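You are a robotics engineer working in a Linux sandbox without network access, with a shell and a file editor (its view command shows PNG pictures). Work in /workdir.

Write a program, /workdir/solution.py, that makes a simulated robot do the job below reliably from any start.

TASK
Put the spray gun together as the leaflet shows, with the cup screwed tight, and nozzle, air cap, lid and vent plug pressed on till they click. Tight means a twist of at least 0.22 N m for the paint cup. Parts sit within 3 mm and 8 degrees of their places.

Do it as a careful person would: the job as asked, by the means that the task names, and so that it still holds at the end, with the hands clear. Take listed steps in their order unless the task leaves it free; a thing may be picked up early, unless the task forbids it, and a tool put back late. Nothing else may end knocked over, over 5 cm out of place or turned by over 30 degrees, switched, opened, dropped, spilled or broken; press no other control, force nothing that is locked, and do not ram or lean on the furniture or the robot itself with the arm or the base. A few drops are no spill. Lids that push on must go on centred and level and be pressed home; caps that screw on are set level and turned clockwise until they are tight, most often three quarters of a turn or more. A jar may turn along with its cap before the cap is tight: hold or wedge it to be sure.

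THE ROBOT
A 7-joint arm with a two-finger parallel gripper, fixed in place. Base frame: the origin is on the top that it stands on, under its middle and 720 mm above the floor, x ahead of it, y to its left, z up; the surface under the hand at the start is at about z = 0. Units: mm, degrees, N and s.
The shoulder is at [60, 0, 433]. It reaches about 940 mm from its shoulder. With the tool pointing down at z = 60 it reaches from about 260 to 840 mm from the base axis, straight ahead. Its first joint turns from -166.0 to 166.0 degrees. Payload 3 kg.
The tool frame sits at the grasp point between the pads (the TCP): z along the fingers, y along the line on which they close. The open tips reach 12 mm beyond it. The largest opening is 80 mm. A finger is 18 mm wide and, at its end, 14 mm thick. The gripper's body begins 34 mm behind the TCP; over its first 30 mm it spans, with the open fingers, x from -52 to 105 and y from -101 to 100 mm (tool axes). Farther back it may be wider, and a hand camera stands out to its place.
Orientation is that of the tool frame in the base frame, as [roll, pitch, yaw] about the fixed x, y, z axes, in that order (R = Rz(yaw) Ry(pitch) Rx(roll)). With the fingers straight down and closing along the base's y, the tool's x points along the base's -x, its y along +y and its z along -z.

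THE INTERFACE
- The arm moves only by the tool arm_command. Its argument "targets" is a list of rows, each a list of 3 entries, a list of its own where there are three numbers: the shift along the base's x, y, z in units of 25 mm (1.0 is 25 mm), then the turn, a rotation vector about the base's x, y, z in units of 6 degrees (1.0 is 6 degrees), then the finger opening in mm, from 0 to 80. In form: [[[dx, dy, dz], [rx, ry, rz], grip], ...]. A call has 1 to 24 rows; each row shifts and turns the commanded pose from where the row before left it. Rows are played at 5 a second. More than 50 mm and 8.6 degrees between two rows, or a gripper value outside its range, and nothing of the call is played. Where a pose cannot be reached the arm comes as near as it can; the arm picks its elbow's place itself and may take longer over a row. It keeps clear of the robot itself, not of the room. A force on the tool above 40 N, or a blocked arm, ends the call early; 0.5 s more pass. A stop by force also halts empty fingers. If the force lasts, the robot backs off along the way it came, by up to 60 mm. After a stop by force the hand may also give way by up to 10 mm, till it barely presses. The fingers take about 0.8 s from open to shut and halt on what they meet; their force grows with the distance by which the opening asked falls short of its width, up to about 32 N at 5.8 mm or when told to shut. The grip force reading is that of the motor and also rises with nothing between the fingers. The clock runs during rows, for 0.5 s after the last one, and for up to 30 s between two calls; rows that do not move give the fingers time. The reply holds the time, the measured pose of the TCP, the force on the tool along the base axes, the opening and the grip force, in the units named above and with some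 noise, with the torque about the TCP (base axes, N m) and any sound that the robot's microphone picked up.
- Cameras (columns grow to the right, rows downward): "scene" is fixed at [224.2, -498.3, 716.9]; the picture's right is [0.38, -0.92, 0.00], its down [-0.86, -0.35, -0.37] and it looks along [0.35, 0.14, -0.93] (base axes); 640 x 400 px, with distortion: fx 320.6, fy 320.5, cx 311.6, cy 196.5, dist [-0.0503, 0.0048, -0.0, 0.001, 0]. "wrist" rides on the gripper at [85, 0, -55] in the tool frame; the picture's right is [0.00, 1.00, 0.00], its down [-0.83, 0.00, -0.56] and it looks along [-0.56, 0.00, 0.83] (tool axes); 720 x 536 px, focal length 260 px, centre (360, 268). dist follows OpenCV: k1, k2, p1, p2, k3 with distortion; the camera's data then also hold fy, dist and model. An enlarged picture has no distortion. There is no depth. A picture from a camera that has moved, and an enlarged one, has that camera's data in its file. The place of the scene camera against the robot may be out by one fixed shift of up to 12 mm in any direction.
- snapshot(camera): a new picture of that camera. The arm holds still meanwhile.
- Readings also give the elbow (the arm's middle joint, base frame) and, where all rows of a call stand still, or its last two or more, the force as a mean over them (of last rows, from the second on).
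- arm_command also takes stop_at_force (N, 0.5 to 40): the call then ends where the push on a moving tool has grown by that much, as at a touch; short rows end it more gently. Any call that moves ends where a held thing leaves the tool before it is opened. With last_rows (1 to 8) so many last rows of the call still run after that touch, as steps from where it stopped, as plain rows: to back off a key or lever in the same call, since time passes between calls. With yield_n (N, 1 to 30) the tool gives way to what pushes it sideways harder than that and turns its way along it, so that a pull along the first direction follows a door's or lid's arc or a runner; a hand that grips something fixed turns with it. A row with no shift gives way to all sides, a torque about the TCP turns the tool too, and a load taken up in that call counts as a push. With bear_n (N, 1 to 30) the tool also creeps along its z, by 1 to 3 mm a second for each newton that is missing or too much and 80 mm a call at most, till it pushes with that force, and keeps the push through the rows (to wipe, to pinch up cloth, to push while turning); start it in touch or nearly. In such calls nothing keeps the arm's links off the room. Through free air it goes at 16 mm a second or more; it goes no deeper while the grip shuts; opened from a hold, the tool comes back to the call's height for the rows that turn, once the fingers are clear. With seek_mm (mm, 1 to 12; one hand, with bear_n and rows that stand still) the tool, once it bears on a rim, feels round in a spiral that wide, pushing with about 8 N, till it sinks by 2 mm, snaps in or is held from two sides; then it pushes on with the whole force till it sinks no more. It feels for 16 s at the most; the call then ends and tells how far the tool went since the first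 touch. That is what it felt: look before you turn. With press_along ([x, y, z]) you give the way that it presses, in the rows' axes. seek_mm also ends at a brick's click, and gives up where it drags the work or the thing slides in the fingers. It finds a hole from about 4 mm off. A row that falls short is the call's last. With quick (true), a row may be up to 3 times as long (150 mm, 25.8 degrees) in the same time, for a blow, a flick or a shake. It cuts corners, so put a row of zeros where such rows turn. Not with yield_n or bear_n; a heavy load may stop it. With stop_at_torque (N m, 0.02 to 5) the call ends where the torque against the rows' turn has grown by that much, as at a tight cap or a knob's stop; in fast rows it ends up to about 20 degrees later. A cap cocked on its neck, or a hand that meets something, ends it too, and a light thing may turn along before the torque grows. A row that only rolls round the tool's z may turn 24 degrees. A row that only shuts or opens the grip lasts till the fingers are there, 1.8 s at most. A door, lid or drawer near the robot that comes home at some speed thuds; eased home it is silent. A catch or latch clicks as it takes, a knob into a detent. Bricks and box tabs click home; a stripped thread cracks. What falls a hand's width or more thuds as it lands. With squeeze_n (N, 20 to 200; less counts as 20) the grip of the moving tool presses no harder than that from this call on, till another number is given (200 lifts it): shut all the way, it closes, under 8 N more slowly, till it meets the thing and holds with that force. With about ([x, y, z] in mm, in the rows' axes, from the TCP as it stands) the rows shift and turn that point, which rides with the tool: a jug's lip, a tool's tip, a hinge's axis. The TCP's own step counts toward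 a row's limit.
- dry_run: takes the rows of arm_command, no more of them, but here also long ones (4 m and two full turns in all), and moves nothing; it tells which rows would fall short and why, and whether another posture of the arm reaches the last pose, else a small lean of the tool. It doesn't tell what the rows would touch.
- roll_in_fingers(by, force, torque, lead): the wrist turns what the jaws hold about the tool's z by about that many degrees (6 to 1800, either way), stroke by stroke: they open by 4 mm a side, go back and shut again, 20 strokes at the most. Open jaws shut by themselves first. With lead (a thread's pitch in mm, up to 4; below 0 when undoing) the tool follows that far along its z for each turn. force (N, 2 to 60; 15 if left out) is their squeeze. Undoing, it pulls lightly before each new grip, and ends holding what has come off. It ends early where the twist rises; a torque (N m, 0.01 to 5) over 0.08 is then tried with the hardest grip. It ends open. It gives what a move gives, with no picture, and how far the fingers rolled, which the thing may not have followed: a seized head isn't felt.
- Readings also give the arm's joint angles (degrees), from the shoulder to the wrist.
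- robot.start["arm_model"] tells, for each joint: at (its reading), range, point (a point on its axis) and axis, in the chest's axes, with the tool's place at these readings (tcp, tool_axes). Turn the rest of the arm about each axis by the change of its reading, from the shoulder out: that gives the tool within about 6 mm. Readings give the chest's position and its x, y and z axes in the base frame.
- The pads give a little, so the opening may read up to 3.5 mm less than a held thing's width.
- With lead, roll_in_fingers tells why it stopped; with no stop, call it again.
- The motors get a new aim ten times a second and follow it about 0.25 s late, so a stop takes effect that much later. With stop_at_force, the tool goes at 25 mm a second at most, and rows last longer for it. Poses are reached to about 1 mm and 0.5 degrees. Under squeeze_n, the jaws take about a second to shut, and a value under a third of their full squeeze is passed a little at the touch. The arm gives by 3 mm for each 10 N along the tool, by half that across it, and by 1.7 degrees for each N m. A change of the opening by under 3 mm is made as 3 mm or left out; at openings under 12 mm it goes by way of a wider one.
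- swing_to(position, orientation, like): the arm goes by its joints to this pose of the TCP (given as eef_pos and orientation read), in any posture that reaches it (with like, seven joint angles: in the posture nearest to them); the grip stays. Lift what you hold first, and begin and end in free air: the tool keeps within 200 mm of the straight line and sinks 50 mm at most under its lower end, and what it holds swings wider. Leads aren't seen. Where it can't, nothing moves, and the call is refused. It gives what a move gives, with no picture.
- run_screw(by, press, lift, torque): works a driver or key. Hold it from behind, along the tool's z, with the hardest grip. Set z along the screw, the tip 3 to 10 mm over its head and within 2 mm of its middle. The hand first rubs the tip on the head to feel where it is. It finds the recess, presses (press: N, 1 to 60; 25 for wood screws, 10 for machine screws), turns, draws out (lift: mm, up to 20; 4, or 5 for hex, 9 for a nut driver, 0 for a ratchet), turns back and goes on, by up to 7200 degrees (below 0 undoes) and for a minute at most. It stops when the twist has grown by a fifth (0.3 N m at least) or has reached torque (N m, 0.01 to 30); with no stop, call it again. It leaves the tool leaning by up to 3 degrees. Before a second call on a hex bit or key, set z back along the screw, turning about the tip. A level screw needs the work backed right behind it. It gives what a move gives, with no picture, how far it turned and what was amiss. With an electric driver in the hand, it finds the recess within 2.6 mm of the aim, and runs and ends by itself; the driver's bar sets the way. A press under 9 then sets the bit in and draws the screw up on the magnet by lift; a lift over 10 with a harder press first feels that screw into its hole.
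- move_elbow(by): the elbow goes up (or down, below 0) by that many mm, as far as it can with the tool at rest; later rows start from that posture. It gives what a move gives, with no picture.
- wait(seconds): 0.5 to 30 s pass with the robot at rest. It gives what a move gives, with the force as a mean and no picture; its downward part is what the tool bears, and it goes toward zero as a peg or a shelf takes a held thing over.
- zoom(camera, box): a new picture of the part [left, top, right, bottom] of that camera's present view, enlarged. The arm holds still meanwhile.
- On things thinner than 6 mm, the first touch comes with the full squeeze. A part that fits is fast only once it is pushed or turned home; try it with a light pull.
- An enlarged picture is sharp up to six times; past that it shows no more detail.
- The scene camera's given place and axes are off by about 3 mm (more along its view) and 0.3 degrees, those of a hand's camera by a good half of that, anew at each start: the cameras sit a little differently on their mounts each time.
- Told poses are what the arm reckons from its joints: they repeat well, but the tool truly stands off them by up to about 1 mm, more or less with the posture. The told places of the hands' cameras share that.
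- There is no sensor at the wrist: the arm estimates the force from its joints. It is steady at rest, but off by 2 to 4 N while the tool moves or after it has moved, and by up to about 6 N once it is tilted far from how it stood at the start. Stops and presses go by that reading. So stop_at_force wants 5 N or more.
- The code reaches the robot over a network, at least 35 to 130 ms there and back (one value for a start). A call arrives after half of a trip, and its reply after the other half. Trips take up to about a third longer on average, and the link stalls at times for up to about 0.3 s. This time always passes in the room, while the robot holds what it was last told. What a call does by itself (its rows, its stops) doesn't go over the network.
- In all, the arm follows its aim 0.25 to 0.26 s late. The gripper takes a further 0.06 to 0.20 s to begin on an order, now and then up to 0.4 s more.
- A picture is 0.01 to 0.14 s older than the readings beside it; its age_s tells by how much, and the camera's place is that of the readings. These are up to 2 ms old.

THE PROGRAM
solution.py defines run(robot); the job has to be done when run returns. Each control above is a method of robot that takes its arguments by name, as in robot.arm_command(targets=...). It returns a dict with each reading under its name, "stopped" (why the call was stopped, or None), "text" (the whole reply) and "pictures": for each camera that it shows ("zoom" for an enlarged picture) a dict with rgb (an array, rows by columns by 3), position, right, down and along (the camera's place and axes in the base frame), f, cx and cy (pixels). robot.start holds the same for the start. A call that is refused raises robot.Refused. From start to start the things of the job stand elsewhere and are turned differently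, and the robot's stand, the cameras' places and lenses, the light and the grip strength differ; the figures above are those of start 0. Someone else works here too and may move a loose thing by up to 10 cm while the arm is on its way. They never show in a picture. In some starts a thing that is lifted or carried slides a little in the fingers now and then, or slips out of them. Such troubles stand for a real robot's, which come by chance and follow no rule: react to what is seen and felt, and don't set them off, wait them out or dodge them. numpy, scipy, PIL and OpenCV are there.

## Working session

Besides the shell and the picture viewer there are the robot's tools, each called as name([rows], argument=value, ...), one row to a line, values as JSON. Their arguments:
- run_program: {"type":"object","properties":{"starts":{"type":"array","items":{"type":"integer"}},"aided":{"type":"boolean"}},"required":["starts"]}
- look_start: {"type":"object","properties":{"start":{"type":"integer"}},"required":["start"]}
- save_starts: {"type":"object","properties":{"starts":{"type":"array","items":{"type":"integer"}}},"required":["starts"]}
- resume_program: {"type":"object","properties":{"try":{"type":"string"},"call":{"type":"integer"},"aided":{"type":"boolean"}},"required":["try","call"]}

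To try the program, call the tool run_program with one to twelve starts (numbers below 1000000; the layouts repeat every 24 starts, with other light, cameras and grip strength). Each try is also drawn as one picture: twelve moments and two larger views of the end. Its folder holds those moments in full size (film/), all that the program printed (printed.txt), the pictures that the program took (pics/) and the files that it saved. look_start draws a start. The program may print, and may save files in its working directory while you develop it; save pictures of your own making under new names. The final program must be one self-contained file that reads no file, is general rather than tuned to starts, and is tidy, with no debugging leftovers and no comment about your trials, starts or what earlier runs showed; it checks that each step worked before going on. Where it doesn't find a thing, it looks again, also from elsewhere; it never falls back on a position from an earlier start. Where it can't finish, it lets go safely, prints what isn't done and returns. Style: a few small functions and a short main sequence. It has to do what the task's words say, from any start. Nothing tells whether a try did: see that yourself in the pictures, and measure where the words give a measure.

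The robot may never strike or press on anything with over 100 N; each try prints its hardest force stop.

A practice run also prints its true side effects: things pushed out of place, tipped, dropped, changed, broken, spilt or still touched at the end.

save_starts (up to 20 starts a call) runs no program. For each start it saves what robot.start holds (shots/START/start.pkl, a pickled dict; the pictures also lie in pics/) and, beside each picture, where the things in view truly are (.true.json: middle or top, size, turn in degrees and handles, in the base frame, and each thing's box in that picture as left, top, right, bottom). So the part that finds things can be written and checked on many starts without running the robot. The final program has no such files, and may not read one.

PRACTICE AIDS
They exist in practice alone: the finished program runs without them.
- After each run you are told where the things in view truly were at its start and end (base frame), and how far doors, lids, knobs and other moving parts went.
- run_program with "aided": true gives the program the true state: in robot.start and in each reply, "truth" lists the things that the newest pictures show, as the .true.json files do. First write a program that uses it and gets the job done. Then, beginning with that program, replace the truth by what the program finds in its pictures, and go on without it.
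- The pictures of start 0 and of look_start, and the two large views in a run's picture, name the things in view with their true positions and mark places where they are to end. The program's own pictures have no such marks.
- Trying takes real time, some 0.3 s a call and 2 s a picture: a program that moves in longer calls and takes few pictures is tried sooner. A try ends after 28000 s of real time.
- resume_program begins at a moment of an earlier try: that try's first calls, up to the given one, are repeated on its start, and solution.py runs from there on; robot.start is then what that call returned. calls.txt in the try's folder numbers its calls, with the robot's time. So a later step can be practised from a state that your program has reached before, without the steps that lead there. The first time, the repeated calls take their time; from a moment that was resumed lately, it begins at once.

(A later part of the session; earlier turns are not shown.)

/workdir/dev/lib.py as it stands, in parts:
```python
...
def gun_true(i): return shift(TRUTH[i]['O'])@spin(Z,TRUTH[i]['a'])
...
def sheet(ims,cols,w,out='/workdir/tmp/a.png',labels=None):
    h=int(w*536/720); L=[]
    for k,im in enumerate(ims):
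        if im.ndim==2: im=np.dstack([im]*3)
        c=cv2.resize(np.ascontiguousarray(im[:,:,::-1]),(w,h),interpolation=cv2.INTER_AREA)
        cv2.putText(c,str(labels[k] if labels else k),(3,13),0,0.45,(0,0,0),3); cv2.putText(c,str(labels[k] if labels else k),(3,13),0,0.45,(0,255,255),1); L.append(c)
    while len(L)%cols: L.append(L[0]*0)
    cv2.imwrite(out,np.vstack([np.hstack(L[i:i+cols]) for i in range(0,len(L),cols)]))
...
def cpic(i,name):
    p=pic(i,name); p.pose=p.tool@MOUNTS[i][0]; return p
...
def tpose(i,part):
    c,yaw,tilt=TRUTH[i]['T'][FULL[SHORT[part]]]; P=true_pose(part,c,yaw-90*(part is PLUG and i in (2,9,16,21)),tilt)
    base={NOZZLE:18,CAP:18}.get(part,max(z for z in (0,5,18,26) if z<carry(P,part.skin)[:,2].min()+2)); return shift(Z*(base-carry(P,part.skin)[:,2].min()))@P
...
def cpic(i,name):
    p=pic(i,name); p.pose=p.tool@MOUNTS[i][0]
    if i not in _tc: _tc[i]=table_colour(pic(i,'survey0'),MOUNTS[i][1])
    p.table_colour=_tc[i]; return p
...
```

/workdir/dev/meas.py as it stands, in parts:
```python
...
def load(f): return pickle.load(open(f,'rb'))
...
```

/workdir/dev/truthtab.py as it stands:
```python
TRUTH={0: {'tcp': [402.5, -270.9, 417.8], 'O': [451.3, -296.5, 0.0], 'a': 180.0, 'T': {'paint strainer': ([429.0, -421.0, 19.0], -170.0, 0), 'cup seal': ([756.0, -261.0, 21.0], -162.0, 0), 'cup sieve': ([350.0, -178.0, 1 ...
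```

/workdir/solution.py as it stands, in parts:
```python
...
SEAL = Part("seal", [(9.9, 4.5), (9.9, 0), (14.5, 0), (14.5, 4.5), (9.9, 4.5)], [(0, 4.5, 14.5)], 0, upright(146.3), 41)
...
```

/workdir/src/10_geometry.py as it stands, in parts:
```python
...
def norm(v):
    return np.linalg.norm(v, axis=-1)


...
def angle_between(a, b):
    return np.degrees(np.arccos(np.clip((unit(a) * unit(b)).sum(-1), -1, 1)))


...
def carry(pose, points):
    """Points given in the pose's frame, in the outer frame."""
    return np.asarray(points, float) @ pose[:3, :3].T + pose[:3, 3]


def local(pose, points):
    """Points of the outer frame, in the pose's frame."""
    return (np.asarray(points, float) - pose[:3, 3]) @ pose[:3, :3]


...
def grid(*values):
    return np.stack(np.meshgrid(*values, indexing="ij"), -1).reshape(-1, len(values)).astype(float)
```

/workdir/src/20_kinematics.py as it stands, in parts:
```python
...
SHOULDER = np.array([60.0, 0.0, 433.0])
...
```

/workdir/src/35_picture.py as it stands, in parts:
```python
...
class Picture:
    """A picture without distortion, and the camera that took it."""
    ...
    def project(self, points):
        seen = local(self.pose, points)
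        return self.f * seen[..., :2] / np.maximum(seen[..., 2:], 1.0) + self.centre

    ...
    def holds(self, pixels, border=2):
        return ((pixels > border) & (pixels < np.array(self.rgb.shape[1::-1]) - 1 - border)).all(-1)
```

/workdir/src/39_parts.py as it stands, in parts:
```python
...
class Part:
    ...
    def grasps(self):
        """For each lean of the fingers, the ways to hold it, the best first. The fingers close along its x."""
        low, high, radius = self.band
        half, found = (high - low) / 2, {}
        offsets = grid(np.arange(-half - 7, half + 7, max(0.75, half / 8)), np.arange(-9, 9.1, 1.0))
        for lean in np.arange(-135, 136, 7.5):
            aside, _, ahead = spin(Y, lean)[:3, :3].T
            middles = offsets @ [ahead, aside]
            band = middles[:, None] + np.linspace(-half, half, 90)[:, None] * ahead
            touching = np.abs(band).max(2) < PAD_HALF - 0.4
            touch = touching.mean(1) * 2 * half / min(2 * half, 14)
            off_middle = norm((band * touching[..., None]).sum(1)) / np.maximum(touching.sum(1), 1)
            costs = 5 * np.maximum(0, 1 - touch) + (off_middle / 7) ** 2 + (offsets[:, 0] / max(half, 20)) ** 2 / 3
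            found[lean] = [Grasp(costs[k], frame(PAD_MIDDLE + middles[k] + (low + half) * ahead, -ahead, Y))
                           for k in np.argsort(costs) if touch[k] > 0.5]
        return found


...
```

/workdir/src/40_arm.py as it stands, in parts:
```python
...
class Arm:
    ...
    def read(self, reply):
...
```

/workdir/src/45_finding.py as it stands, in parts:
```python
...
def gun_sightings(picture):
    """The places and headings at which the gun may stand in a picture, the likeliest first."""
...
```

```bash
cd /workdir && cat dev/lib.py dev/expbase.py dev/exp.py dev/collect.py tmp/t1.py tmp/t4.py tmp/t3.py; cat tmp/o1.txt tmp/o2.txt
```

```text
import glob,pickle,os,sys,time
for _f in sorted(glob.glob('/workdir/src/*.py'))+['/workdir/dev/truthtab.py']:
    exec(compile(open(_f).read(),_f,'exec'))
np.set_printoptions(precision=2,suppress=True,linewidth=200)
def loadpic(f):
    d=pickle.load(open(f,'rb')); p=Picture.__new__(Picture); p.__dict__.update(d)
    if p.rgb.ndim<3: p.rgb=cv2.imdecode(p.rgb,1)
    return p
def pic(i,name): return loadpic(f'/workdir/data/{i}/{name}.pkl')
def gun_true(i): return shift(TRUTH[i]['O'])@spin(Z,TRUTH[i]['a'])
FULL={'nozzle':'fluid nozzle','cap':'air cap','strainer':'paint strainer','seal':'cup seal','cup':'paint cup','sieve':'cup sieve','lid':'cup lid','plug':'vent plug'}
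def sheet(ims,cols,w,out='/workdir/tmp/a.png',labels=None):
    h=int(w*536/720); L=[]
    for k,im in enumerate(ims):
        if im.ndim==2: im=np.dstack([im]*3)
        c=cv2.resize(np.ascontiguousarray(im[:,:,::-1]),(w,h),interpolation=cv2.INTER_AREA)
        cv2.putText(c,str(labels[k] if labels else k),(3,13),0,0.45,(0,0,0),3); cv2.putText(c,str(labels[k] if labels else k),(3,13),0,0.45,(0,255,255),1); L.append(c)
    while len(L)%cols: L.append(L[0]*0)
    cv2.imwrite(out,np.vstack([np.hstack(L[i:i+cols]) for i in range(0,len(L),cols)]))
def overlay(p,items,covers=(),gamma=1.0,up=1):
    im=(255*(p.rgb/255.)**gamma).astype(np.uint8).copy()
    if up>1: im=cv2.resize(im,None,fx=up,fy=up,interpolation=cv2.INTER_CUBIC)
    for k,(shape,pose) in enumerate(items):
        P,T=shape.edges(local(pose,p.eye)); P=carry(pose,P); ok=~p.hidden(P,covers)
        for (x,y) in (p.project(P[ok])+0.5)*up-0.5:
            if abs(x)<5000 and abs(y)<5000: cv2.circle(im,(int(x*16),int(y*16)),20,[(255,0,255),(0,255,0),(0,255,255)][k%3],-1,cv2.LINE_AA,4)
    return im
if os.path.exists('/workdir/data/mounts.pkl'): MOUNTS=pickle.load(open('/workdir/data/mounts.pkl','rb'))
def cpic(i,name):
    p=pic(i,name); p.pose=p.tool@MOUNTS[i][0]; return p
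def wire(p,blocks,im=None,col=(255,0,255),gamma=0.8):
    if im is None: im=(255*(p.rgb/255.)**gamma).astype(np.uint8).copy()
    for b in blocks:
        if b.round:
            a=np.linspace(0,2*np.pi,25); L=[np.column_stack([np.cos(a),np.sin(a),0*a+s])*b.half for s in(-1,1)]
        else:
            C=grid([-1,1],[-1,1],[-1,1]); L=[np.array([c,d])*b.half for c in C for d in C if (c!=d).sum()==1 and c.sum()<d.sum()]
        for l in L:
            W=carry(b.pose,l)
            if local(p.pose,W)[:,2].min()>5: cv2.polylines(im,[(p.project(W)*16).astype(np.int32)],False,col,1,cv2.LINE_AA,4)
    return im
SHORT=dict(zip(PARTS,'nozzle cap strainer seal cup sieve lid plug'.split()))
def true_pose(part,c,yaw,tilt):
    z=Z if tilt<45 else heading(yaw+(-90 if part is NOZZLE else 180))
    P=frame(c,z,np.cross(Z,z) if tilt>=45 else X); return P@shift((0,0,-part.length/2))
def tpose(i,part):
    c,yaw,tilt=TRUTH[i]['T'][FULL[SHORT[part]]]; P=true_pose(part,c,yaw-90*(part is PLUG and i in (2,9,16,21)),tilt)
    base={NOZZLE:18,CAP:18}.get(part,max(z for z in (0,5,18,26) if z<carry(P,part.skin)[:,2].min()+2)); return shift(Z*(base-carry(P,part.skin)[:,2].min()))@P
def leaflet_true(i):
    c,yaw,_=TRUTH[i]['T']['spray gun leaflet']; return shift((c[0],c[1],0))@spin(Z,yaw)
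def scatter(sets,xr,yr,size=(760,760)):
    im=np.full((size[1],size[0],3),255,np.uint8); f=lambda x,y:(((x-xr[0])/(xr[1]-xr[0])*size[0]),((yr[1]-y)/(yr[1]-yr[0])*size[1]))
    for x in np.arange(np.ceil(xr[0]*2)/2,xr[1],0.5): a=int(f(x,0)[0]); im[:,a]=220; cv2.putText(im,'%.1f'%x,(a+2,size[1]-5),0,0.4,(0,0,0))
    for y in np.arange(np.ceil(yr[0]*2)/2,yr[1],0.5): a=min(int(f(0,y)[1]),size[1]-1); im[a]=220; cv2.putText(im,'%.1f'%y,(2,a-2),0,0.4,(0,0,0))
    for (x,y,c) in sets:
        a,b=f(x,y); ok=(a>0)&(a<size[0]-2)&(b>0)&(b<size[1]-2); im[b[ok].astype(int),a[ok].astype(int)]=c[::-1]; im[b[ok].astype(int)+1,a[ok].astype(int)]=c[::-1]
    return im
def table_colour(p,G):
    px=p.project(carry(G,grid(np.arange(-450,450,15),np.arange(-280,120,15),[0]))); px=px[p.holds(px)].astype(int); return np.median(p.rgb[px[:,1],px[:,0]],0)
_tc={}
def cpic(i,name):
    p=pic(i,name); p.pose=p.tool@MOUNTS[i][0]
    if i not in _tc: _tc[i]=table_colour(pic(i,'survey0'),MOUNTS[i][1])
    p.table_colour=_tc[i]; return p
if os.path.exists('/workdir/data/leaflets.pkl'): LEAF=pickle.load(open('/workdir/data/leaflets.pkl','rb'))
import pickle,time
np.set_printoptions(precision=2,suppress=True,linewidth=200)
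FULL={'nozzle':'fluid nozzle','air cap':'air cap','strainer':'paint strainer','seal':'cup seal','cup':'paint cup','sieve':'cup sieve','lid':'cup lid','vent plug':'vent plug'}
def keep(name,p,**kw):
    d={k:v for k,v in p.__dict__.items() if k!='smooth'}; d['rgb']=cv2.imencode('.png',d['rgb'])[1]; d.update(kw); pickle.dump(d,open(name+'.pkl','wb'))
_n=[0]
def show(name,p,items,covers=()):
    im=(255*(p.rgb/255.)**0.8).astype(np.uint8).copy()
    for k,(shape,pose) in enumerate(items):
        P,T=shape.edges(local(pose,p.eye)); P=carry(pose,P); ok=~p.hidden(P,covers)
        for (x,y) in p.project(P[ok]):
            if abs(x)<5000 and abs(y)<5000: cv2.circle(im,(int(x*16),int(y*16)),20,[(255,0,255),(0,255,0),(0,255,255)][k%3],-1,cv2.LINE_AA,4)
    _n[0]+=1; cv2.imwrite('v%02d_%s.jpg'%(_n[0],name.replace(' ','')),im[:,:,::-1]); keep('v%02d_%s'%(_n[0],name.replace(' ','')),p,items=[pose for _,pose in items])
def true_pose(part,c,yaw,tilt):
    z=Z if tilt<45 else heading(yaw+(-90 if part is NOZZLE else 180))
    P=frame(c,z,np.cross(Z,z) if tilt>=45 else X); return P@shift((0,0,-part.length/2))
def dif(a,b): return np.concatenate(difference(a,b))
class Exp:
    def __init__(s,robot):
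        cap=[t for t in robot.start['truth'] if t['name'] in('cup lid','paint cup','cup seal')]
        s.lay=lay=min(TRUTH,key=lambda i:sum(norm(np.array(TRUTH[i]['T'][t['name']][0])-t['centre']) for t in cap)); D=TRUTH[lay]; print('layout',lay)
        G=shift(D['O'])@spin(Z,D['a'])
        s.room=room=Room(robot.start['pictures']['scene']['position']); s.arm=arm=Arm(robot,room)
        call=arm.call
        def logged(control,**kw):
            r=call(control,**kw); s.last=r
            if s.verbose and control not in('zoom','snapshot','swing_to'):
                extra=[l for l in r['text'].splitlines() if l.split(':')[0] not in ('stops so far','mean force',"joints allow a turn about the tool's z of",'clock','eef_pos','orientation','ft_force','wrist_torque','gripper_width','grasp_force','joint angles','elbow','chest position','chest axes')]
                print('   ',{k:v for k,v in kw.items() if k!='targets'} or '',s.left(),'r',difference(s.tool,arm.pose)[1]@s.G[:3,:3],'F',arm.force@s.G[:3,:3],'T',arm.torque@s.G[:3,:3],'w',arm.width,[e.split('; the comm')[0] for e in extra])
            return r
        s.verbose=False; arm.call=logged; s.G=G
        s.bench=Bench(room,G); room.things['leaflet']=leaflet_blocks(np.array(LEAF[lay]))
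        s.places={p:true_pose(p,*D['T'][FULL[p.name]]) for p in PARTS}
        for p in PARTS: room.things[p.name]=p.blocks(s.places[p])
        arm.rest(3); arm.mount,share=mount_from_pads(arm.picture(carry(arm.pose,grid([-9,9],[-56,56],[-8,12]))))
        P=frame(carry(G,(0,0,215)),-Z,G[:3,0])
        opts=[(0,[P@spin(Z,a+b) for b in range(-90,91,30)]) for a in (0,90,180,270)]
        i=arm.go_to_best(opts); pics=[]
        for b in (0,3,6):
            arm.line(opts[i][1][b],turn=8); arm.rest(2); pics.append(arm.picture(carry(G,grid([-100,50],[-18,18],[110,162])))); keep(f'gun{b}',pics[-1])
        s.G,sh=fit(GUN,G,pics,(3,3,2,0.05,0.05,2),4); print('gun',dif(G,s.G),sh,share); pickle.dump(s.G,open('G.pkl','wb'))
        s.bench=Bench(room,s.G); s.done=[]
    def take(s,part,plans=None):
        arm=s.arm; pose=s.places[part]
        plans=plans or plan_taking(arm,part,pose,s.G@part.seat)
        c,g,tool,op,q=plans[0]; print(part.name,'plan %.1f lean %.0f'%(c,np.degrees(np.arctan2(-g.held[0,2],-g.held[2,2]))),local(g.held,(0,0,0)))
        arm.grip(80); arm.travel(shift(LIFT*Z)@backed(tool,BACK_OFF),q); arm.rest(2)
        p=arm.picture(part.corners(pose,5)); new,sh=fit(part.shape,pose,[p],(2,2,0.3,1,1,4),3); show(part.name+'pre',p,[(part.shape,new)])
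        print(' seen',dif(pose,new),'%.2f'%sh)
        if sh<0.5:
            S=part_sightings(arm.picture(part.corners(pose,50)),part,s.bench,gun_blocks(s.G)); print('MOVED',S[0].score,dif(pose,S[0].pose))
            s.places[part]=S[0].pose; s.room.things[part.name]=part.blocks(S[0].pose); return s.take(part)
        held=inverse(tool)@pose; new=frame(new[:3,3],new[:3,2] if abs(new[2,2])<0.99 else Z,pose[:3,0]); tool=new@inverse(held)
        arm.grip(op); arm.line(backed(tool,20)); arm.line(tool,step=5,stop_at_force=8); print(' at',dif(tool,arm.pose),s.last['stopped'])
        arm.grip(0); arm.rest(1); print(' width',arm.width,g.width)
        held=inverse(arm.pose)@new
        arm.line(shift(LIFT*Z)@arm.pose,step=7); arm.line(shift(LIFT*Z)@backed(tool,BACK_OFF)); arm.rest(2)
        del s.room.things[part.name]; s.held=held; s.grasp=g; s.inhand(part)
    def inhand(s,part):
        arm=s.arm; p=arm.picture(part.corners(arm.pose@s.held,3)).seen_from(arm.pose)
        new,sh=fit(part.shape,s.held,[p],(1,0.5,1,1,6,1),2.5); show(part.name+'hand',p,[(part.shape,new)])
        print(' in hand',dif(s.held,new),'%.2f'%sh,'w',arm.width); s.held=new; arm.load=part.skin(new)
    def bring(s,part,seat=None):
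        arm=s.arm; seat=s.G@part.seat if seat is None else seat
        opts=ways_to_set(s.room,part,seat,s.held,s.grasp.width,least=-2); i=arm.go_to_best(opts); tool=opts[i][1][2]
        s.axis=seat[:3,2]; s.goal=tool@s.held
        arm.line(shift(s.axis*(part.depth+6))@tool); arm.rest(2); s.inhand(part)
        cov=part.blocks(arm.pose@s.held)
        p=arm.picture(carry(s.G,grid([-30,50],[-18,18],[110,165]))); G,sh=fit(GUN,s.G,[p],(0.25,0.25,0.8,0.05,0.05,0.1),2,cov); show(part.name+'gun',p,[(GUN,G),(part.shape,arm.pose@s.held)])
        print(' gun',local(s.G,G[:3,3]),'%.2f'%sh,'tilt %.0f'%angle_between(tool[:3,2],-Z))
        s.goal=G@inverse(s.G)@s.goal; s.tool=s.goal@inverse(s.held); s.Gl=G
    def to(s,d,**kw):
        return s.arm.line(shift(s.axis*d)@s.tool,**kw)
    def left(s): return local(s.goal,(s.arm.pose@s.held)[:3,3])
    def release(s,part,look=True):
        arm=s.arm; pose=arm.pose@s.held; arm.grip(min(80,s.grasp.width+8)); arm.load=np.zeros((0,4)); arm.line(backed(arm.pose,BACK_OFF)); arm.grip(80); arm.rest(1)
        p=arm.picture(part.corners(pose,8)); new,sh=fit(part.shape,pose,[p],(1,1,1,2,2,2),2.5,gun_blocks(s.G)[:1]); show(part.name+'done',p,[(part.shape,new)])
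        print(' truth',[(t['name'],local(s.G,t['centre'])) for t in s.last.get('truth',[]) if t['name']==FULL[part.name]],' done at',local(s.G,new[:3,3]),new[:3,2]@s.G[:3,:3],'%.2f'%sh); s.room.things[part.name]=part.blocks(new); s.places[part]=new
    def push(s,force,most=14,step=1.2,stop=None):
        arm=s.arm; f0=arm.force@s.axis; arm.heard=''
        for k in range(most):
            move,turn=difference(arm.pose,s.tool); move-=s.axis*(move@s.axis)
            st=arm.line(moved(arm.aim,0.7*move-step*s.axis,0.5*turn),step=0.7)
            if arm.force@s.axis-f0>force or st or arm.heard or (stop is not None and s.left()[2]<stop): break
        arm.line(shift(s.axis*0.3)@arm.pose,step=2)
def run(robot):
    s=Exp(robot); arm=s.arm
    def bear(n,rows=3,**kw):
        arm.rest(rows,bear_n=n,press_along=(-s.axis).tolist(),**kw); arm.aim=arm.pose
    def relax():
        s.verbose=False; arm.rest(1)
    for part in (NOZZLE,CAP):
        s.verbose=False
        s.take(part); s.bring(part); s.to(part.depth+2,step=3); arm.settle(shift(s.axis*(part.depth+2))@s.tool); s.verbose=True
        if part is CAP: s.to(10,step=2,stop_at_force=8)
        bear(14,seek_mm=2); arm.rest(2); s.verbose=False
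        s.inhand(part); s.release(part)
        if part is CAP: break
        face=18.65 if part is NOZZLE else 35
        T=frame(carry(s.goal,(0,0,face+8.8))+3.2*Z,-Z,s.axis); s.tool=T; s.held=inverse(T)@s.goal
        arm.line(shift(s.axis*20+40*Z)@T); arm.grip(14); arm.line(shift(s.axis*20)@T); s.to(10,step=3); s.verbose=True
        bear(28,rows=12); arm.rest(2); arm.line(shift(s.axis*15)@arm.aim,step=5); s.verbose=False;  s.held=inverse(arm.pose)@s.goal; s.grasp=s.grasp._replace(width=8); s.release(part)
    part=STRAINER
    s.take(part); s.bring(part); s.to(part.depth+1.5,step=3); s.verbose=True; bear(8,seek_mm=3); s.verbose=False; s.release(part)
    part=SEAL
    s.take(part); s.bring(part); s.to(16,step=3,stop_at_force=6); s.verbose=True; bear(8,seek_mm=3); arm.rest(2); s.verbose=False; s.inhand(part); s.release(part)
    part=CUP
    s.take(part); s.bring(part); s.to(14,step=3,stop_at_force=6); s.verbose=True; bear(6,seek_mm=3); arm.rest(2); s.verbose=False; s.inhand(part); s.release(part)
    pose=s.places[CUP]; del s.room.things['cup']
    T=frame(carry(s.G,(0,0,local(s.G,pose[:3,3])[2]+72)),-Z,s.G[:3,0])
    opts=[(0,[shift(40*Z)@T@spin(Z,a)]+[T@spin(Z,a+b) for b in range(0,181,30)]) for a in range(0,360,30)]
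    s.room.things['cup']=CUP.blocks(pose); i=arm.go_to_best(opts); T=opts[i][1][1]; arm.line(T,step=8); s.tool=T; s.held=inverse(T)@pose; s.goal=s.G@CUP.seat; s.verbose=True
    arm.grip(0); bear(5)
    for k in range(5):
        arm.call('roll_in_fingers',by=180,force=30,torque=0.3,lead=1.5); arm.aim=arm.pose
        print([t for t in s.last.get('truth',[]) if t['name']=='paint cup'])
    s.verbose=False; arm.opening=60; s.inhand(CUP); s.release(CUP)
    for part in (SIEVE,LID,PLUG):
        s.take(part); s.bring(part); s.verbose=True;  s.to(part.depth+1 if part is PLUG else 12,step=3,stop_at_force=6); bear(8 if part is SIEVE else 14,seek_mm=3); arm.rest(2); s.verbose=False; s.inhand(part); s.release(part)
import pickle
def keep(name,p,**kw):
    d=dict(p.__dict__); d['rgb']=cv2.imencode('.png',d['rgb'])[1]; d.update(kw); pickle.dump(d,open(name+'.pkl','wb'))
def run(robot):
    cap=[t for t in robot.start['truth'] if t['name'] in('cup lid','paint cup','cup seal')]
    lay=min(TRUTH,key=lambda i:sum(norm(np.array(TRUTH[i]['T'][t['name']][0])-t['centre']) for t in cap)); D=TRUTH[lay]; print('layout',lay)
    G=shift(D['O'])@spin(Z,D['a'])
    room=Room(robot.start['pictures']['scene']['position']); arm=Arm(robot,room)
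    room.things['bench']=[box(G,(-2000,440,0),(2000,900,2000)),box(G,(-110,-30,0),(50,30,165)),box(G,(-450,-280,0),(450,200,52)),
        box(G@shift((0,135,0))@spin(X,-27),(-320,0,0),(320,200,300))]
    def view(target,d,tilts=(0,15,30),pref=None,away=None):
        opts=[]
        for az in range(0,360,15):
            for t in tilts:
                for laz in ([0] if t==0 else range(0,360,30)):
                    look=-Z*np.cos(np.radians(t))+heading(laz)*np.sin(np.radians(t))
                    P=tool_for_view(target,look,heading(az),d)
                    c=abs(t-tilts[0])/15+(0 if pref is None else 4*abs(heading(az)@pref))+(0 if away is None else 3*max(0,1-angle_between(look,away)/35))
                    opts.append((c,[P]))
        ok=room.tool_gap(np.array([o[1][0] for o in opts]),arm.balls())>10
        opts=[o for o,k in zip(opts,ok) if k]
        arm.go_to_best(opts); arm.rest(); return arm.pose@MOUNT@np.append(spin(X,10)[:3,2],0)
    pads=grid([-9,9],[-56,56],[-8,12])
    keep('fing0',arm.picture(carry(arm.pose,pads)))
    for k,(du,t) in enumerate([(0,(0,15)),(-120,(30,15))]):
        view(carry(G,(du,-20,0)),520,t,G[:3,0]); keep(f'survey{k}',arm.picture())
        for j,(a,b) in enumerate([(-480,40),(-40,480)]): keep(f'survey{k}{j}',arm.picture(carry(G,grid([a,b],[-280,200],[0]))))
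        keep(f'fing{k+1}',arm.picture(carry(arm.pose,pads)))
    # the gun, from one place with the last joint turned
    P=frame(carry(G,(0,0,235)),-Z,G[:3,0]); best=None
    opts=[(0,[P@spin(Z,a+b) for b in (-90,-60,-30,0,30,60,90)]) for a in (0,90,180,270)]
    i=arm.go_to_best(opts)
    for k,b in enumerate((0,3,6)):
        arm.line(opts[i][1][b],turn=8); arm.rest(); keep(f'gun{k}',arm.picture(carry(G,grid([-100,50],[-18,18],[110,162]))))
    for n,(c,yaw,tilt) in D['T'].items():
        if 'leaflet' in n: continue
        last=None; c=np.array(c); r={'paint cup':50,'cup lid':36,'cup sieve':32}.get(n,25)
        for k in range(2):
            try: last=view(c,190 if k else 230,(30,45,15) if k else (15,0,30),away=last)[:3]
            except Trouble as e: print(n,k,e); continue
            keep(n.split()[-1]+str(k),arm.picture(c+grid([-r,r],[-r,r],[-r/2,r/2])))
exec(open('/workdir/dev/lib.py').read())
def setup(i):
    G=MOUNTS[i][1]; room=Room((224,-498,717)); arm=Arm.__new__(Arm); arm.room=room; arm.posture=np.radians([0,0,0,100,0,80,-45]); arm.width=80; arm.load=np.zeros((0,4))
    bench=Bench(room,G); room.things['leaflet']=leaflet_blocks(LEAF[i]); G=bench.gun
    for p in PARTS: room.things[p.name]=p.blocks(tpose(i,p))
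    return G,room,arm,bench
def desc(p,pl,pose):
    lean=np.degrees(np.arctan2(-pl.held[0,2],-pl.held[2,2])); g=pl.tool@pl.held
    return 'c%.1f l%.0f t%.0f o%.0f sk%.0f off%.0f'%(pl.cost,lean,angle_between(pl.tool[:3,2],-Z),pl.opening-p.width,angle_between(g[:3,2],pose[:3,2]),norm(carry(g,Z*sum(p.band[:2])/2)-carry(pose,Z*sum(p.band[:2])/2)))
if __name__=='__main__':
  for i in map(int,sys.argv[1:]):
    G,room,arm,bench=setup(i)
    out=[]; T=time.time()
    for p in PARTS:
        pose=tpose(i,p); t=time.time(); plans=plan_taking(arm,p,pose,seat_goal(p,G@p.seat))
        if not plans or plans[0].cost>6.5:
            o=p.name+' '+(desc(p,plans[0],pose) if plans else 'NONE')
            rest=min(p.rests,key=lambda r:abs(r[2,2]-pose[2,2]))
            plans=plan_taking(arm,p,pose,table_goal(room,bench,p,rest),True)
            o+=' move: '+(desc(p,plans[0],pose) if plans else 'NONE')
            if not plans:
                _,r2,a2,b2=setup(i); plans=plan_taking(a2,p,pose,table_goal(r2,b2,p,rest),True); o+=' early: '+(desc(p,plans[0],pose) if plans else 'NONE')
            out.append(o+' %.0fs'%(time.time()-t))
        room.things[p.name]=p.blocks(G@p.seat)
    print(i,'%.0fs'%(time.time()-T),' | '.join(out),flush=True)
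__name__='x'
exec(open('/workdir/tmp/t1.py').read())
from collections import Counter
def worst(room,poses,balls,without):
    r={n:gap_to(b,np.einsum("nij,kj->nki", poses[:, :3, :3], balls[:, :3]) + poses[:, None, :3, 3],balls[:,3]).min() for n,b in room.things.items() if n not in without}
    n=min(r,key=r.get); return n,round(r[n],1)
for a in sys.argv[1:]:
    i,k=map(int,a.split(':')); G,room,arm,bench=setup(i); part=PARTS[k]
    for p in PARTS[:k]: room.things[p.name]=p.blocks(G@p.seat)
    pose=tpose(i,part); print('==',i,part.name,local(G,part.middle(pose)),pose[:3,2]@G[:3,:3],'base',part.middle(pose),'leaf',local(G,LEAF[i][:3,3]))
    level = 0 if abs(pose[2, 2]) > 0.99 else np.degrees(np.arctan2(-pose[2, 0], pose[2, 1])); C=Counter(); ex={}
    for lean,grasps in part.grasps.items():
        for roll in range(0,360,10):
            turned=pose@spin(Z,level+roll); tool=turned@inverse(grasps[0].held)
            if tool[2,2]>0: continue
            W=ways_to_take(room,part,turned,grasps,True)
            if not W:
                n=worst(room,tool[None],HAND_BALLS,[part.name]); key='hand '+n[0] if n[1]<3 else 'fingers'
                if key=='fingers': key+=' '+worst(room,tool[None],hand_balls(part.width+5)[len(HAND_BALLS):],[part.name])[0]
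            else:
                tool=W[0][1]; Q=postures_for(tool)
                if not len(Q): key='reach'
                elif not arm.choose([(0,[hovering(tool),backed(tool,20),tool])],hand_balls(80)):
                    g=room.arm_gap(Q,hand_balls(80),False); q=Q[np.argmax(g)]; L=link_balls(q[None],hand_balls(80))
                    r={(n,l):gap_to(b,*L[l])[0] for n,b in room.things.items() for l in (2,3,4,5)}; n=min(r,key=r.get); key='arm %s %d'%n; n=g.max()
                    ex[key]=max(ex.get(key,-99),round(n))
                else:
                    o=ways_to_set(room,part,seat_goal(part,G@part.seat),inverse(tool)@turned); key='set l%d n%d'%(lean,len(o))
            C[key]+=1
    print(dict(C),ex)
exec(open('/workdir/dev/lib.py').read())
R={}
for i in map(int,sys.argv[2:]):
    G=MOUNTS[i][1]; bench=Bench(Room((0,0,2000)),G); cov=gun_blocks(G)+leaflet_blocks(LEAF[i])+STAND
    for part in PARTS:
        T=tpose(i,part); c=part.middle(T); n=SHORT[part]
        for name in (['survey00','survey01'] if sys.argv[1]=='s' else [n+'0',n+'1']):
            if not os.path.exists(f'/workdir/data/{i}/{name}.pkl'): continue
            p=cpic(i,name); vis=p.holds(p.project(c),12) and not p.hidden(c[None],cov)[0]
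            t=time.time(); S=part_sightings(p,part,bench,cov); t=time.time()-t
            good=[s for s in S if norm(part.middle(s.pose)-c)<7]; bad=[s for s in S if norm(part.middle(s.pose)-c)>30]
            ang=angle_between(good[0].pose[:3,2],T[:3,2]) if good else 0
            if part is PLUG and i in(2,9,16,21): ang=abs(ang-90) if good else 0
            if part is SEAL: ang=min(ang,180-ang)
            R.setdefault(n,[]).append((i,name[-2:],vis,good[0].score if good else 0,ang,bad[0].score if bad else 0,t))
for n,r in R.items():
    g=np.array([x[3] for x in r if x[2]]); b=np.array([x[5] for x in r])
    print(n,'true',np.percentile(g,[0,10,50]),'false',np.percentile(b,[50,90,100]),'t %.1f'%np.mean([x[6] for x in r]),[(x[0],x[1],round(float(x[3]),2),round(x[4]),round(float(x[5]),2)) for x in r if (x[2] and (x[3]<0.55 or x[4]>12 or x[5]>x[3]-0.05))])
0 17s vent plug NONE move: c7.3 l-112 t22 o12 sk0 off0 5s
1 17s 
2 7s 
3 7s 
4 19s strainer c8.9 l-45 t45 o17 sk0 off0 move: c8.3 l-45 t45 o48 sk0 off15 16s
5 14s 
6 18s vent plug NONE move: c6.2 l-82 t7 o14 sk15 off0 8s
7 9s seal NONE move: NONE early: NONE 2s | vent plug NONE move: c5.3 l67 t23 o12 sk0 off0 3s
8 8s 
9 10s cup NONE move: c5.4 l90 t0 o30 sk30 off0 2s | vent plug c8.5 l90 t5 o12 sk0 off0 move: c4.2 l98 t7 o14 sk15 off0 4s
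10 13s vent plug NONE move: c15.7 l105 t15 o64 sk75 off28 7s
11 15s seal NONE move: NONE early: NONE 4s | cup c6.8 l98 t9 o12 sk0 off0 move: c4.0 l82 t7 o23 sk15 off0 1s | vent plug NONE move: c12.5 l105 t15 o64 sk0 off28 6s
12 26s 
13 14s vent plug c7.7 l82 t7 o12 sk0 off0 move: c4.8 l75 t15 o12 sk0 off0 1s
14 11s seal NONE move: NONE early: NONE 4s | vent plug NONE move: c7.5 l112 t22 o14 sk45 off0 3s
15 16s strainer c6.7 l-60 t60 o12 sk0 off0 move: c7.1 l-60 t60 o12 sk0 off0 6s | seal NONE move: NONE early: NONE 4s | cup NONE move: c5.8 l82 t7 o30 sk30 off0 2s
16 21s 
17 56s strainer NONE move: NONE early: NONE 40s | vent plug NONE move: c5.5 l45 t45 o16 sk30 off0 1s
18 10s seal NONE move: NONE early: NONE 1s | cup NONE move: c10.2 l30 t60 o12 sk45 off0 5s | vent plug c8.5 l82 t9 o12 sk0 off0 move: c5.3 l82 t9 o12 sk0 off0 1s
19 33s strainer NONE move: c10.2 l-60 t60 o42 sk0 off15 15s | vent plug NONE move: NONE early: NONE 11s
20 10s seal NONE move: NONE early: NONE 4s | vent plug NONE move: c5.3 l90 t0 o16 sk30 off0 2s
21 28s seal NONE move: NONE early: NONE 4s | cup c10.5 l90 t30 o5 sk0 off0 move: c3.8 l75 t15 o30 sk30 off0 5s | vent plug NONE move: c9.9 l75 t15 o44 sk60 off15 15s
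22 5s seal NONE move: NONE early: NONE 1s
23 6s 
```

View /workdir/start0/pics/000_scene.png

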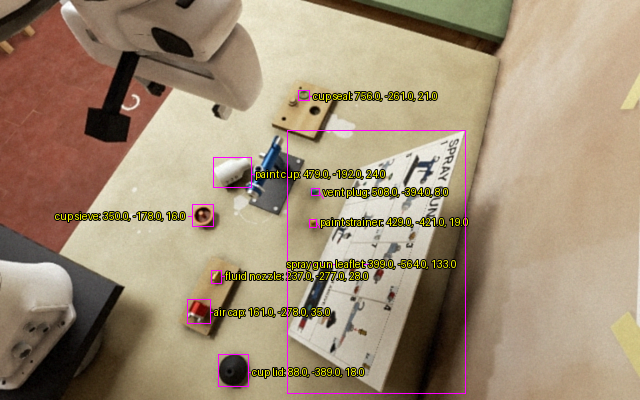

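```bash
cd /workdir && export OMP_NUM_THREADS=1 OPENBLAS_NUM_THREADS=1; cat > tmp/v2.py <<'E'
exec(open('/workdir/dev/lib.py').read())
ims=[];lab=[]
for i,n in [(7,'seal0'),(7,'seal1'),(11,'seal1'),(14,'seal1'),(17,'strainer0'),(17,'strainer1'),(19,'plug0'),(19,'plug1'),(2,'nozzle1')]:
    try: p=cpic(i,n)
    except Exception as e: print(e); continue
    ims.append((255*(p.rgb/255.)**0.8).astype(np.uint8)); lab.append(f'{i} {n}')
sheet(ims,3,480,labels=lab)
for i in range(24):
    G=MOUNTS[i][1]; print(i,'gun',G[:2,3],round(TRUTH[i]['a']),'seal',tpose(i,SEAL)[:3,3], 'r',norm((tpose(i,SEAL)[:3,3]-SHOULDER)[:2]).round(), 'gun r',norm((G[:3,3]-SHOULDER)[:2]).round())
E
python3 tmp/v2.py
```

```text
0 gun [ 450.74 -298.28] 180 seal [ 756. -261.   18.] r 743.0 gun r 492.0
1 gun [459.4 108.1] 225 seal [644. 372.  18.] r 692.0 gun r 414.0
2 gun [529.5  107.89] 225 seal [681. 337.  26.] r 707.0 gun r 482.0
3 gun [449.15 297.85] 360 seal [228. 262.  18.] r 311.0 gun r 490.0
4 gun [ 550.26 -197.08] 180 seal [ 777. -171.   18.] r 737.0 gun r 528.0
5 gun [ 529.23 -107.79] 315 seal [299.  45.  26.] r 243.0 gun r 481.0
6 gun [460.81 316.56] 45 seal [345. 115.  18.] r 307.0 gun r 511.0
7 gun [298.2  550.25] 270 seal [243. 798.  18.] r 819.0 gun r 600.0
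8 gun [108.14 529.74] 45 seal [-45. 299.  26.] r 317.0 gun r 532.0
9 gun [297.7  549.76] 270 seal [242. 775.  18.] r 796.0 gun r 599.0
10 gun [ 450.88 -298.17] 180 seal [ 759. -253.   18.] r 743.0 gun r 492.0
11 gun [399.64 246.81] 360 seal [ 92. 230.  18.] r 232.0 gun r 420.0
12 gun [527.58 177.79] 225 seal [652. 375.  18.] r 701.0 gun r 500.0
13 gun [462.34 315.94] 45 seal [309.  87.  26.] r 264.0 gun r 512.0
14 gun [390.03 316.94] 45 seal [182.  74.  18.] r 143.0 gun r 458.0
15 gun [501.16 148.34] 360 seal [191.  97.  18.] r 163.0 gun r 465.0
16 gun [564.96 144.01] 225 seal [716. 373.  26.] r 755.0 gun r 525.0
17 gun [ 245.72 -460.47] 315 seal [  -3. -273.   18.] r 280.0 gun r 497.0
18 gun [529.35 249.37] 225 seal [752. 474.  18.] r 839.0 gun r 531.0
19 gun [499.31 247.13] 360 seal [230. 193.  26.] r 257.0 gun r 504.0
20 gun [500.32 148.79] 360 seal [191. 105.  18.] r 168.0 gun r 465.0
21 gun [350.49 298.43] 360 seal [ 35. 241.  18.] r 242.0 gun r 416.0
22 gun [599.7  179.31] 225 seal [784. 429.  18.] r 842.0 gun r 569.0
23 gun [501.04 248.03] 0 seal [230. 193.  26.] r 257.0 gun r 506.0
```

View /workdir/tmp/a.png

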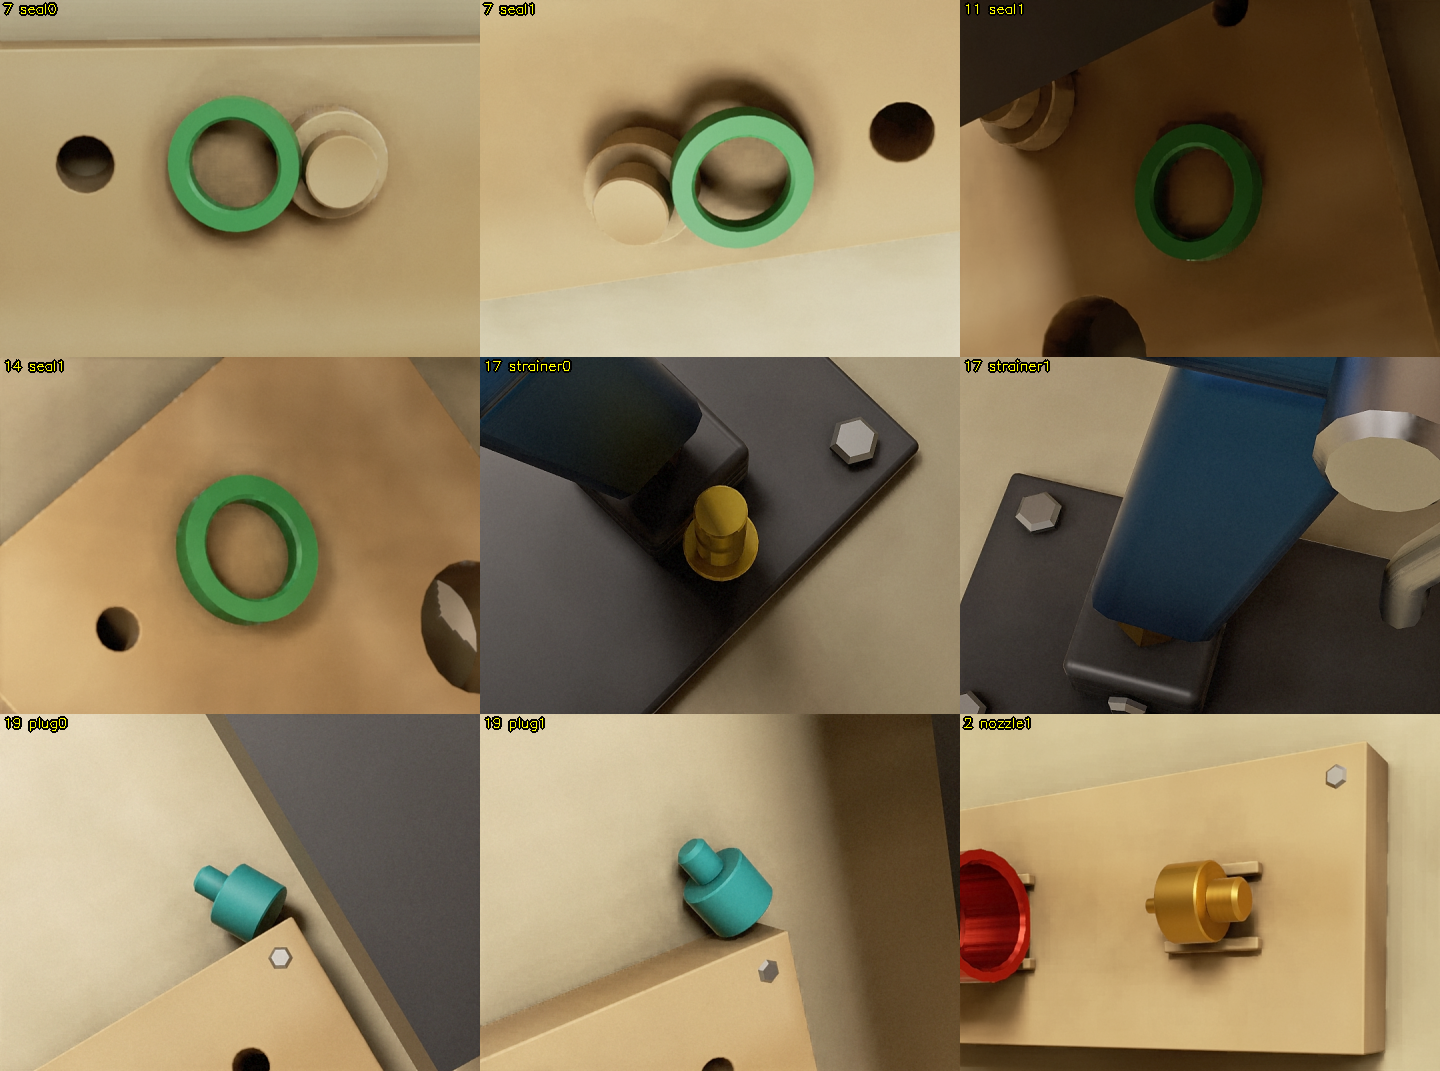

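```bash
cd /workdir && export OMP_NUM_THREADS=1 OPENBLAS_NUM_THREADS=1; python3 - <<'E'
import re
s=open('src/39_parts.py').read()
s=s.replace("offsets = grid(np.arange(-half - 7, half + 7, max(0.75, half / 8)), np.arange(-9, 9.1, 1.0))","offsets = grid(np.arange(-half - 11, half + 11, max(0.4, half / 8)), np.arange(-9, 9.1, 1.0))")
open('src/39_parts.py','w').write(s)
E
(python3 tmp/t1.py 7 11 14 15 > tmp/o1.txt &  python3 tmp/t1.py 18 20 21 22 > tmp/o2.txt; wait); cat tmp/o1.txt tmp/o2.txt; grep -n "roll\|twist" runs/016*/printed.txt | cut -c1-700 | head -8
```

```text
7 18s vent plug NONE move: c5.3 l67 t23 o12 sk0 off0 4s
11 15s seal c6.7 l-45 t45 o12 sk0 off0 move: c6.7 l-38 t38 o12 sk0 off0 4s | cup c7.5 l98 t9 o12 sk0 off0 move: c4.2 l82 t7 o23 sk15 off0 1s | vent plug NONE move: c12.5 l105 t15 o64 sk0 off28 6s
14 12s seal c8.0 l-45 t45 o12 sk0 off0 move: c8.1 l-45 t45 o12 sk0 off0 6s | vent plug NONE move: c7.5 l112 t22 o14 sk45 off0 3s
15 16s strainer c7.1 l-60 t60 o12 sk0 off0 move: c7.3 l-60 t60 o12 sk0 off0 6s | seal c6.7 l-37 t38 o12 sk0 off0 move: c6.6 l-37 t38 o12 sk0 off0 4s | cup NONE move: c5.7 l82 t7 o30 sk30 off0 2s
18 28s seal c7.9 l-30 t30 o12 sk0 off0 move: c7.5 l-30 t30 o12 sk0 off0 6s | cup NONE move: c9.7 l-128 t38 o30 sk30 off0 11s | vent plug c8.9 l82 t9 o12 sk0 off0 move: c5.4 l82 t9 o12 sk0 off0 3s
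20 10s seal c6.7 l-37 t38 o12 sk0 off0 move: c6.6 l-37 t38 o12 sk0 off0 4s | vent plug NONE move: c5.2 l90 t0 o16 sk30 off0 2s
21 29s seal c9.1 l-38 t38 o5 sk0 off0 move: c8.9 l-38 t38 o5 sk0 off0 6s | cup c10.4 l90 t30 o5 sk0 off0 move: c3.5 l60 t30 o23 sk15 off0 4s | vent plug NONE move: c9.9 l75 t15 o44 sk60 off15 15s
22 8s seal c7.3 l-37 t37 o12 sk0 off0 move: c7.0 l-37 t37 o12 sk0 off0 4s
63:    {'by': 180, 'force': 30, 'torque': 0.3, 'lead': 1.5} [ 1.94 -1.19  4.57] r [  -0.15   -0.12 -179.99] F [-0.35  0.64  1.2 ] T [-0.02 -0.12  0.14] w 74.6 ['fingers rolled: 180.0', 'strokes: 2']
65:    {'by': 180, 'force': 30, 'torque': 0.3, 'lead': 1.5} [ 1.97 -0.86  4.07] r [   0.06   -0.06 -179.69] F [-1.63  0.21  0.3 ] T [-0.01 -0.23 -0.01] w 74.6 ['fingers rolled: 180.0', 'strokes: 3']
67:    {'by': 180, 'force': 30, 'torque': 0.3, 'lead': 1.5} [ 1.45 -0.89  3.88] r [   0.12   -0.28 -179.99] F [-2.19  0.35 -0.5 ] T [-0.04 -0.13  0.08] w 74.6 ['fingers rolled: 180.0', 'strokes: 3']
69:    {'by': 180, 'force': 30, 'torque': 0.3, 'lead': 1.5} [ 1.85 -1.25  2.68] r [ -0.28   0.01 179.71] F [ 1.84 -0.57 -1.1 ] T [0.08 0.23 0.03] w 74.6 ['fingers rolled: 180.0', 'strokes: 3']
71:    {'by': 180, 'force': 30, 'torque': 0.3, 'lead': 1.5} [ 2.04 -1.96  1.88] r [ -0.07   0.98 179.51] F [ 0.21 -0.21 -2.2 ] T [ 0.04 -0.11 -0.  ] w 74.6 ['fingers rolled: 180.0', 'strokes: 3']
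```

```bash
cd /workdir && export OMP_NUM_THREADS=1 OPENBLAS_NUM_THREADS=1; cat > tmp/g1.py <<'E'
exec(open('/workdir/dev/lib.py').read())
for i in range(24):
    st=pickle.load(open(f'/workdir/shots/{i}/start.pkl','rb')); G=gun_true(i); out=[]
    for cam in ('wrist','scene'):
        p=Picture(st['pictures'][cam]); t=time.time(); S=gun_sightings(p)
        vis=p.holds(p.project(carry(G,(0,0,125))),5)
        out.append(cam+' vis%d '%vis+' '.join('%.2f(%.0f,%.0f)'%(m[0].score,norm(m[0].pose[:3,3]-G[:3,3]),angle_between(m[0].pose[:3,0],G[:3,0])) for m in S[:3])+' %.1fs'%(time.time()-t))
    print(i,np.round(st['eef_pos']),local(G,st['eef_pos']).round(),round(st['orientation'][2]),'cam',local(G,st['pictures']['scene']['position']).round(),' | '.join(out))
E
python3 tmp/g1.py
```

```text
0 [ 402. -271.  418.] [ 49. -26. 418.] -180 cam [227. 202. 717.] wrist vis1 0.48(3,0) 0.34(38,180) 0.06(437,70) 0.2s | scene vis1 0.42(8,0) 0.1s
1 [400. 346. 413.] [-127. -208.  413.] 180 cam [  10. -554.  562.] wrist vis1 0.48(13,5) 0.45(4,5) 0.23(29,175) 0.2s | scene vis1 0.51(14,5) 0.42(13,5) 0.1s
2 [426. 332. 416.] [ -85. -230.  416.] -180 cam [639. 216. 722.] wrist vis1 0.53(11,5) 0.51(5,5) 0.01(191,95) 0.2s | scene vis1 0.21(8,5) 0.1s
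3 [434. -76. 421.] [ -15. -372.  421.] -180 cam [-47. 197. 718.] wrist vis1 0.59(4,0) 0.45(70,80) 0.43(76,100) 0.2s | scene vis1 0.48(11,0) 0.17(1999,40) 0.1s
4 [ 439. -208.  340.] [113.  11. 340.] -180 cam [ 334. -836.  722.] wrist vis1 0.34(7,0) 0.27(1,0) -0.04(209,70) 0.1s | scene vis1 0.38(3,0) 0.31(12,10) 0.1s
5 [479.  -3. 414.] [-109.   39.  414.] 180 cam [  50. -711.  723.] wrist vis1 0.36(37,175) 0.1s | scene vis1 0.41(7,5) 0.33(72,85) 0.1s
6 [344. 341. 352.] [-65. 101. 352.] -180 cam [-971. -384.  719.] wrist vis1 0.44(2,5) -0.06(204,155) 0.1s | scene vis1 0.36(15,5) 0.32(57,15) 0.1s
7 [247. 499. 319.] [ 51. -49. 319.] -180 cam [1191.  -73.  562.] wrist vis1 0.49(4,0) 0.35(19,10) 0.10(626,50) 0.2s | scene vis1  0.0s
8 [-161.  429.  336.] [-259.  120.  336.] -180 cam [ 42. 124. 717.] wrist vis1 0.43(10,5) 0.30(43,25) 0.17(433,45) 0.1s | scene vis1 0.45(7,5) 0.44(32,175) 0.09(244,45) 0.2s
9 [206. 474. 353.] [ 76. -91. 353.] -180 cam [-99. 100. 717.] wrist vis1 0.42(6,0) 0.32(22,10) 0.1s | scene vis1 0.45(12,0) 0.30(32,180) 0.1s
10 [ 363. -262.  410.] [ 88. -34. 410.] -180 cam [234. 198. 718.] wrist vis1 0.40(3,0) 0.28(40,180) -0.05(137,60) 0.1s | scene vis1 0.38(5,0) 0.34(28,180) 0.1s
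11 [410. 260. 403.] [ 10.  13. 403.] 180 cam [-345.  245.  561.] wrist vis1 0.54(2,0) 0.37(12,180) 0.1s | scene vis1 0.47(14,0) 0.36(74,30) -0.06(246,180) 0.2s
12 [193. 417. 393.] [  70. -404.  393.] 180 cam [-133. -317.  716.] wrist vis1 0.34(65,65) 0.1s | scene vis1 0.44(16,5) 0.42(17,5) 0.1s
13 [558. -41. 394.] [-184. -320.  394.] -180 cam [-966. -398.  722.] wrist vis0 0.44(60,45) 0.32(9,5) 0.26(68,125) 0.2s | scene vis0 0.36(128,25) 0.27(20,5) 0.13(2153,105) 0.1s
14 [342. 325. 422.] [-27.  41. 422.] -180 cam [-665. -690.  563.] wrist vis1 0.44(36,175) 0.38(13,5) 0.36(26,175) 0.2s | scene vis1 0.55(13,5) 0.46(125,135) 0.1s
15 [289. 300. 335.] [-211.  153.  335.] 180 cam [-274. -638.  722.] wrist vis1 0.45(13,10) 0.38(75,30) 0.21(464,110) 0.2s | scene vis1 0.52(4,10) 0.48(92,110) 0.1s
16 [470. 122. 399.] [ 82. -50. 399.] -180 cam [811.  94. 719.] wrist vis1 0.47(6,5) 0.40(3,5) -0.01(160,75) 0.1s | scene vis1  0.0s
17 [ 101. -439.  353.] [-118.  -86.  353.] 180 cam [134.  81. 716.] wrist vis1 0.39(3,5) 0.1s | scene vis1 0.40(3,5) 0.40(3,5) 0.1s
18 [459. -47. 361.] [259. 161. 361.] 180 cam [862. 187. 719.] wrist vis1 0.23(55,5) 0.19(35,5) 0.1s | scene vis1  0.0s
19 [167. 345. 378.] [-333.   98.  378.] 180 cam [ -99. -736.  723.] wrist vis1 0.39(13,0) 0.28(64,10) 0.12(439,150) 0.1s | scene vis1 0.54(4,10) 0.52(7,0) 0.1s
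20 [ 463. -144.  352.] [ -37. -290.  352.] 180 cam [-281. -785.  564.] wrist vis1 0.59(2,0) 0.42(77,110) 0.21(108,110) 0.2s | scene vis1 0.43(113,110) 0.40(11,20) 0.1s
21 [178. 345. 346.] [-172.   49.  346.] 180 cam [-129.  202.  716.] wrist vis1 0.38(25,180) 0.24(492,70) 0.24(61,10) 0.2s | scene vis1 0.44(10,0) -0.02(356,20) 0.1s
22 [266. 328. 354.] [ 131. -340.  354.] -180 cam [-192. -466.  718.] wrist vis1 0.45(9,5) 0.1s | scene vis1 0.42(10,5) 0.1s
23 [426.  75. 420.] [ -74. -171.  420.] 180 cam [-440.  253.  721.] wrist vis1 0.46(2,10) 0.38(16,10) -0.03(126,120) 0.2s | scene vis1 0.33(22,10) 0.1s
```

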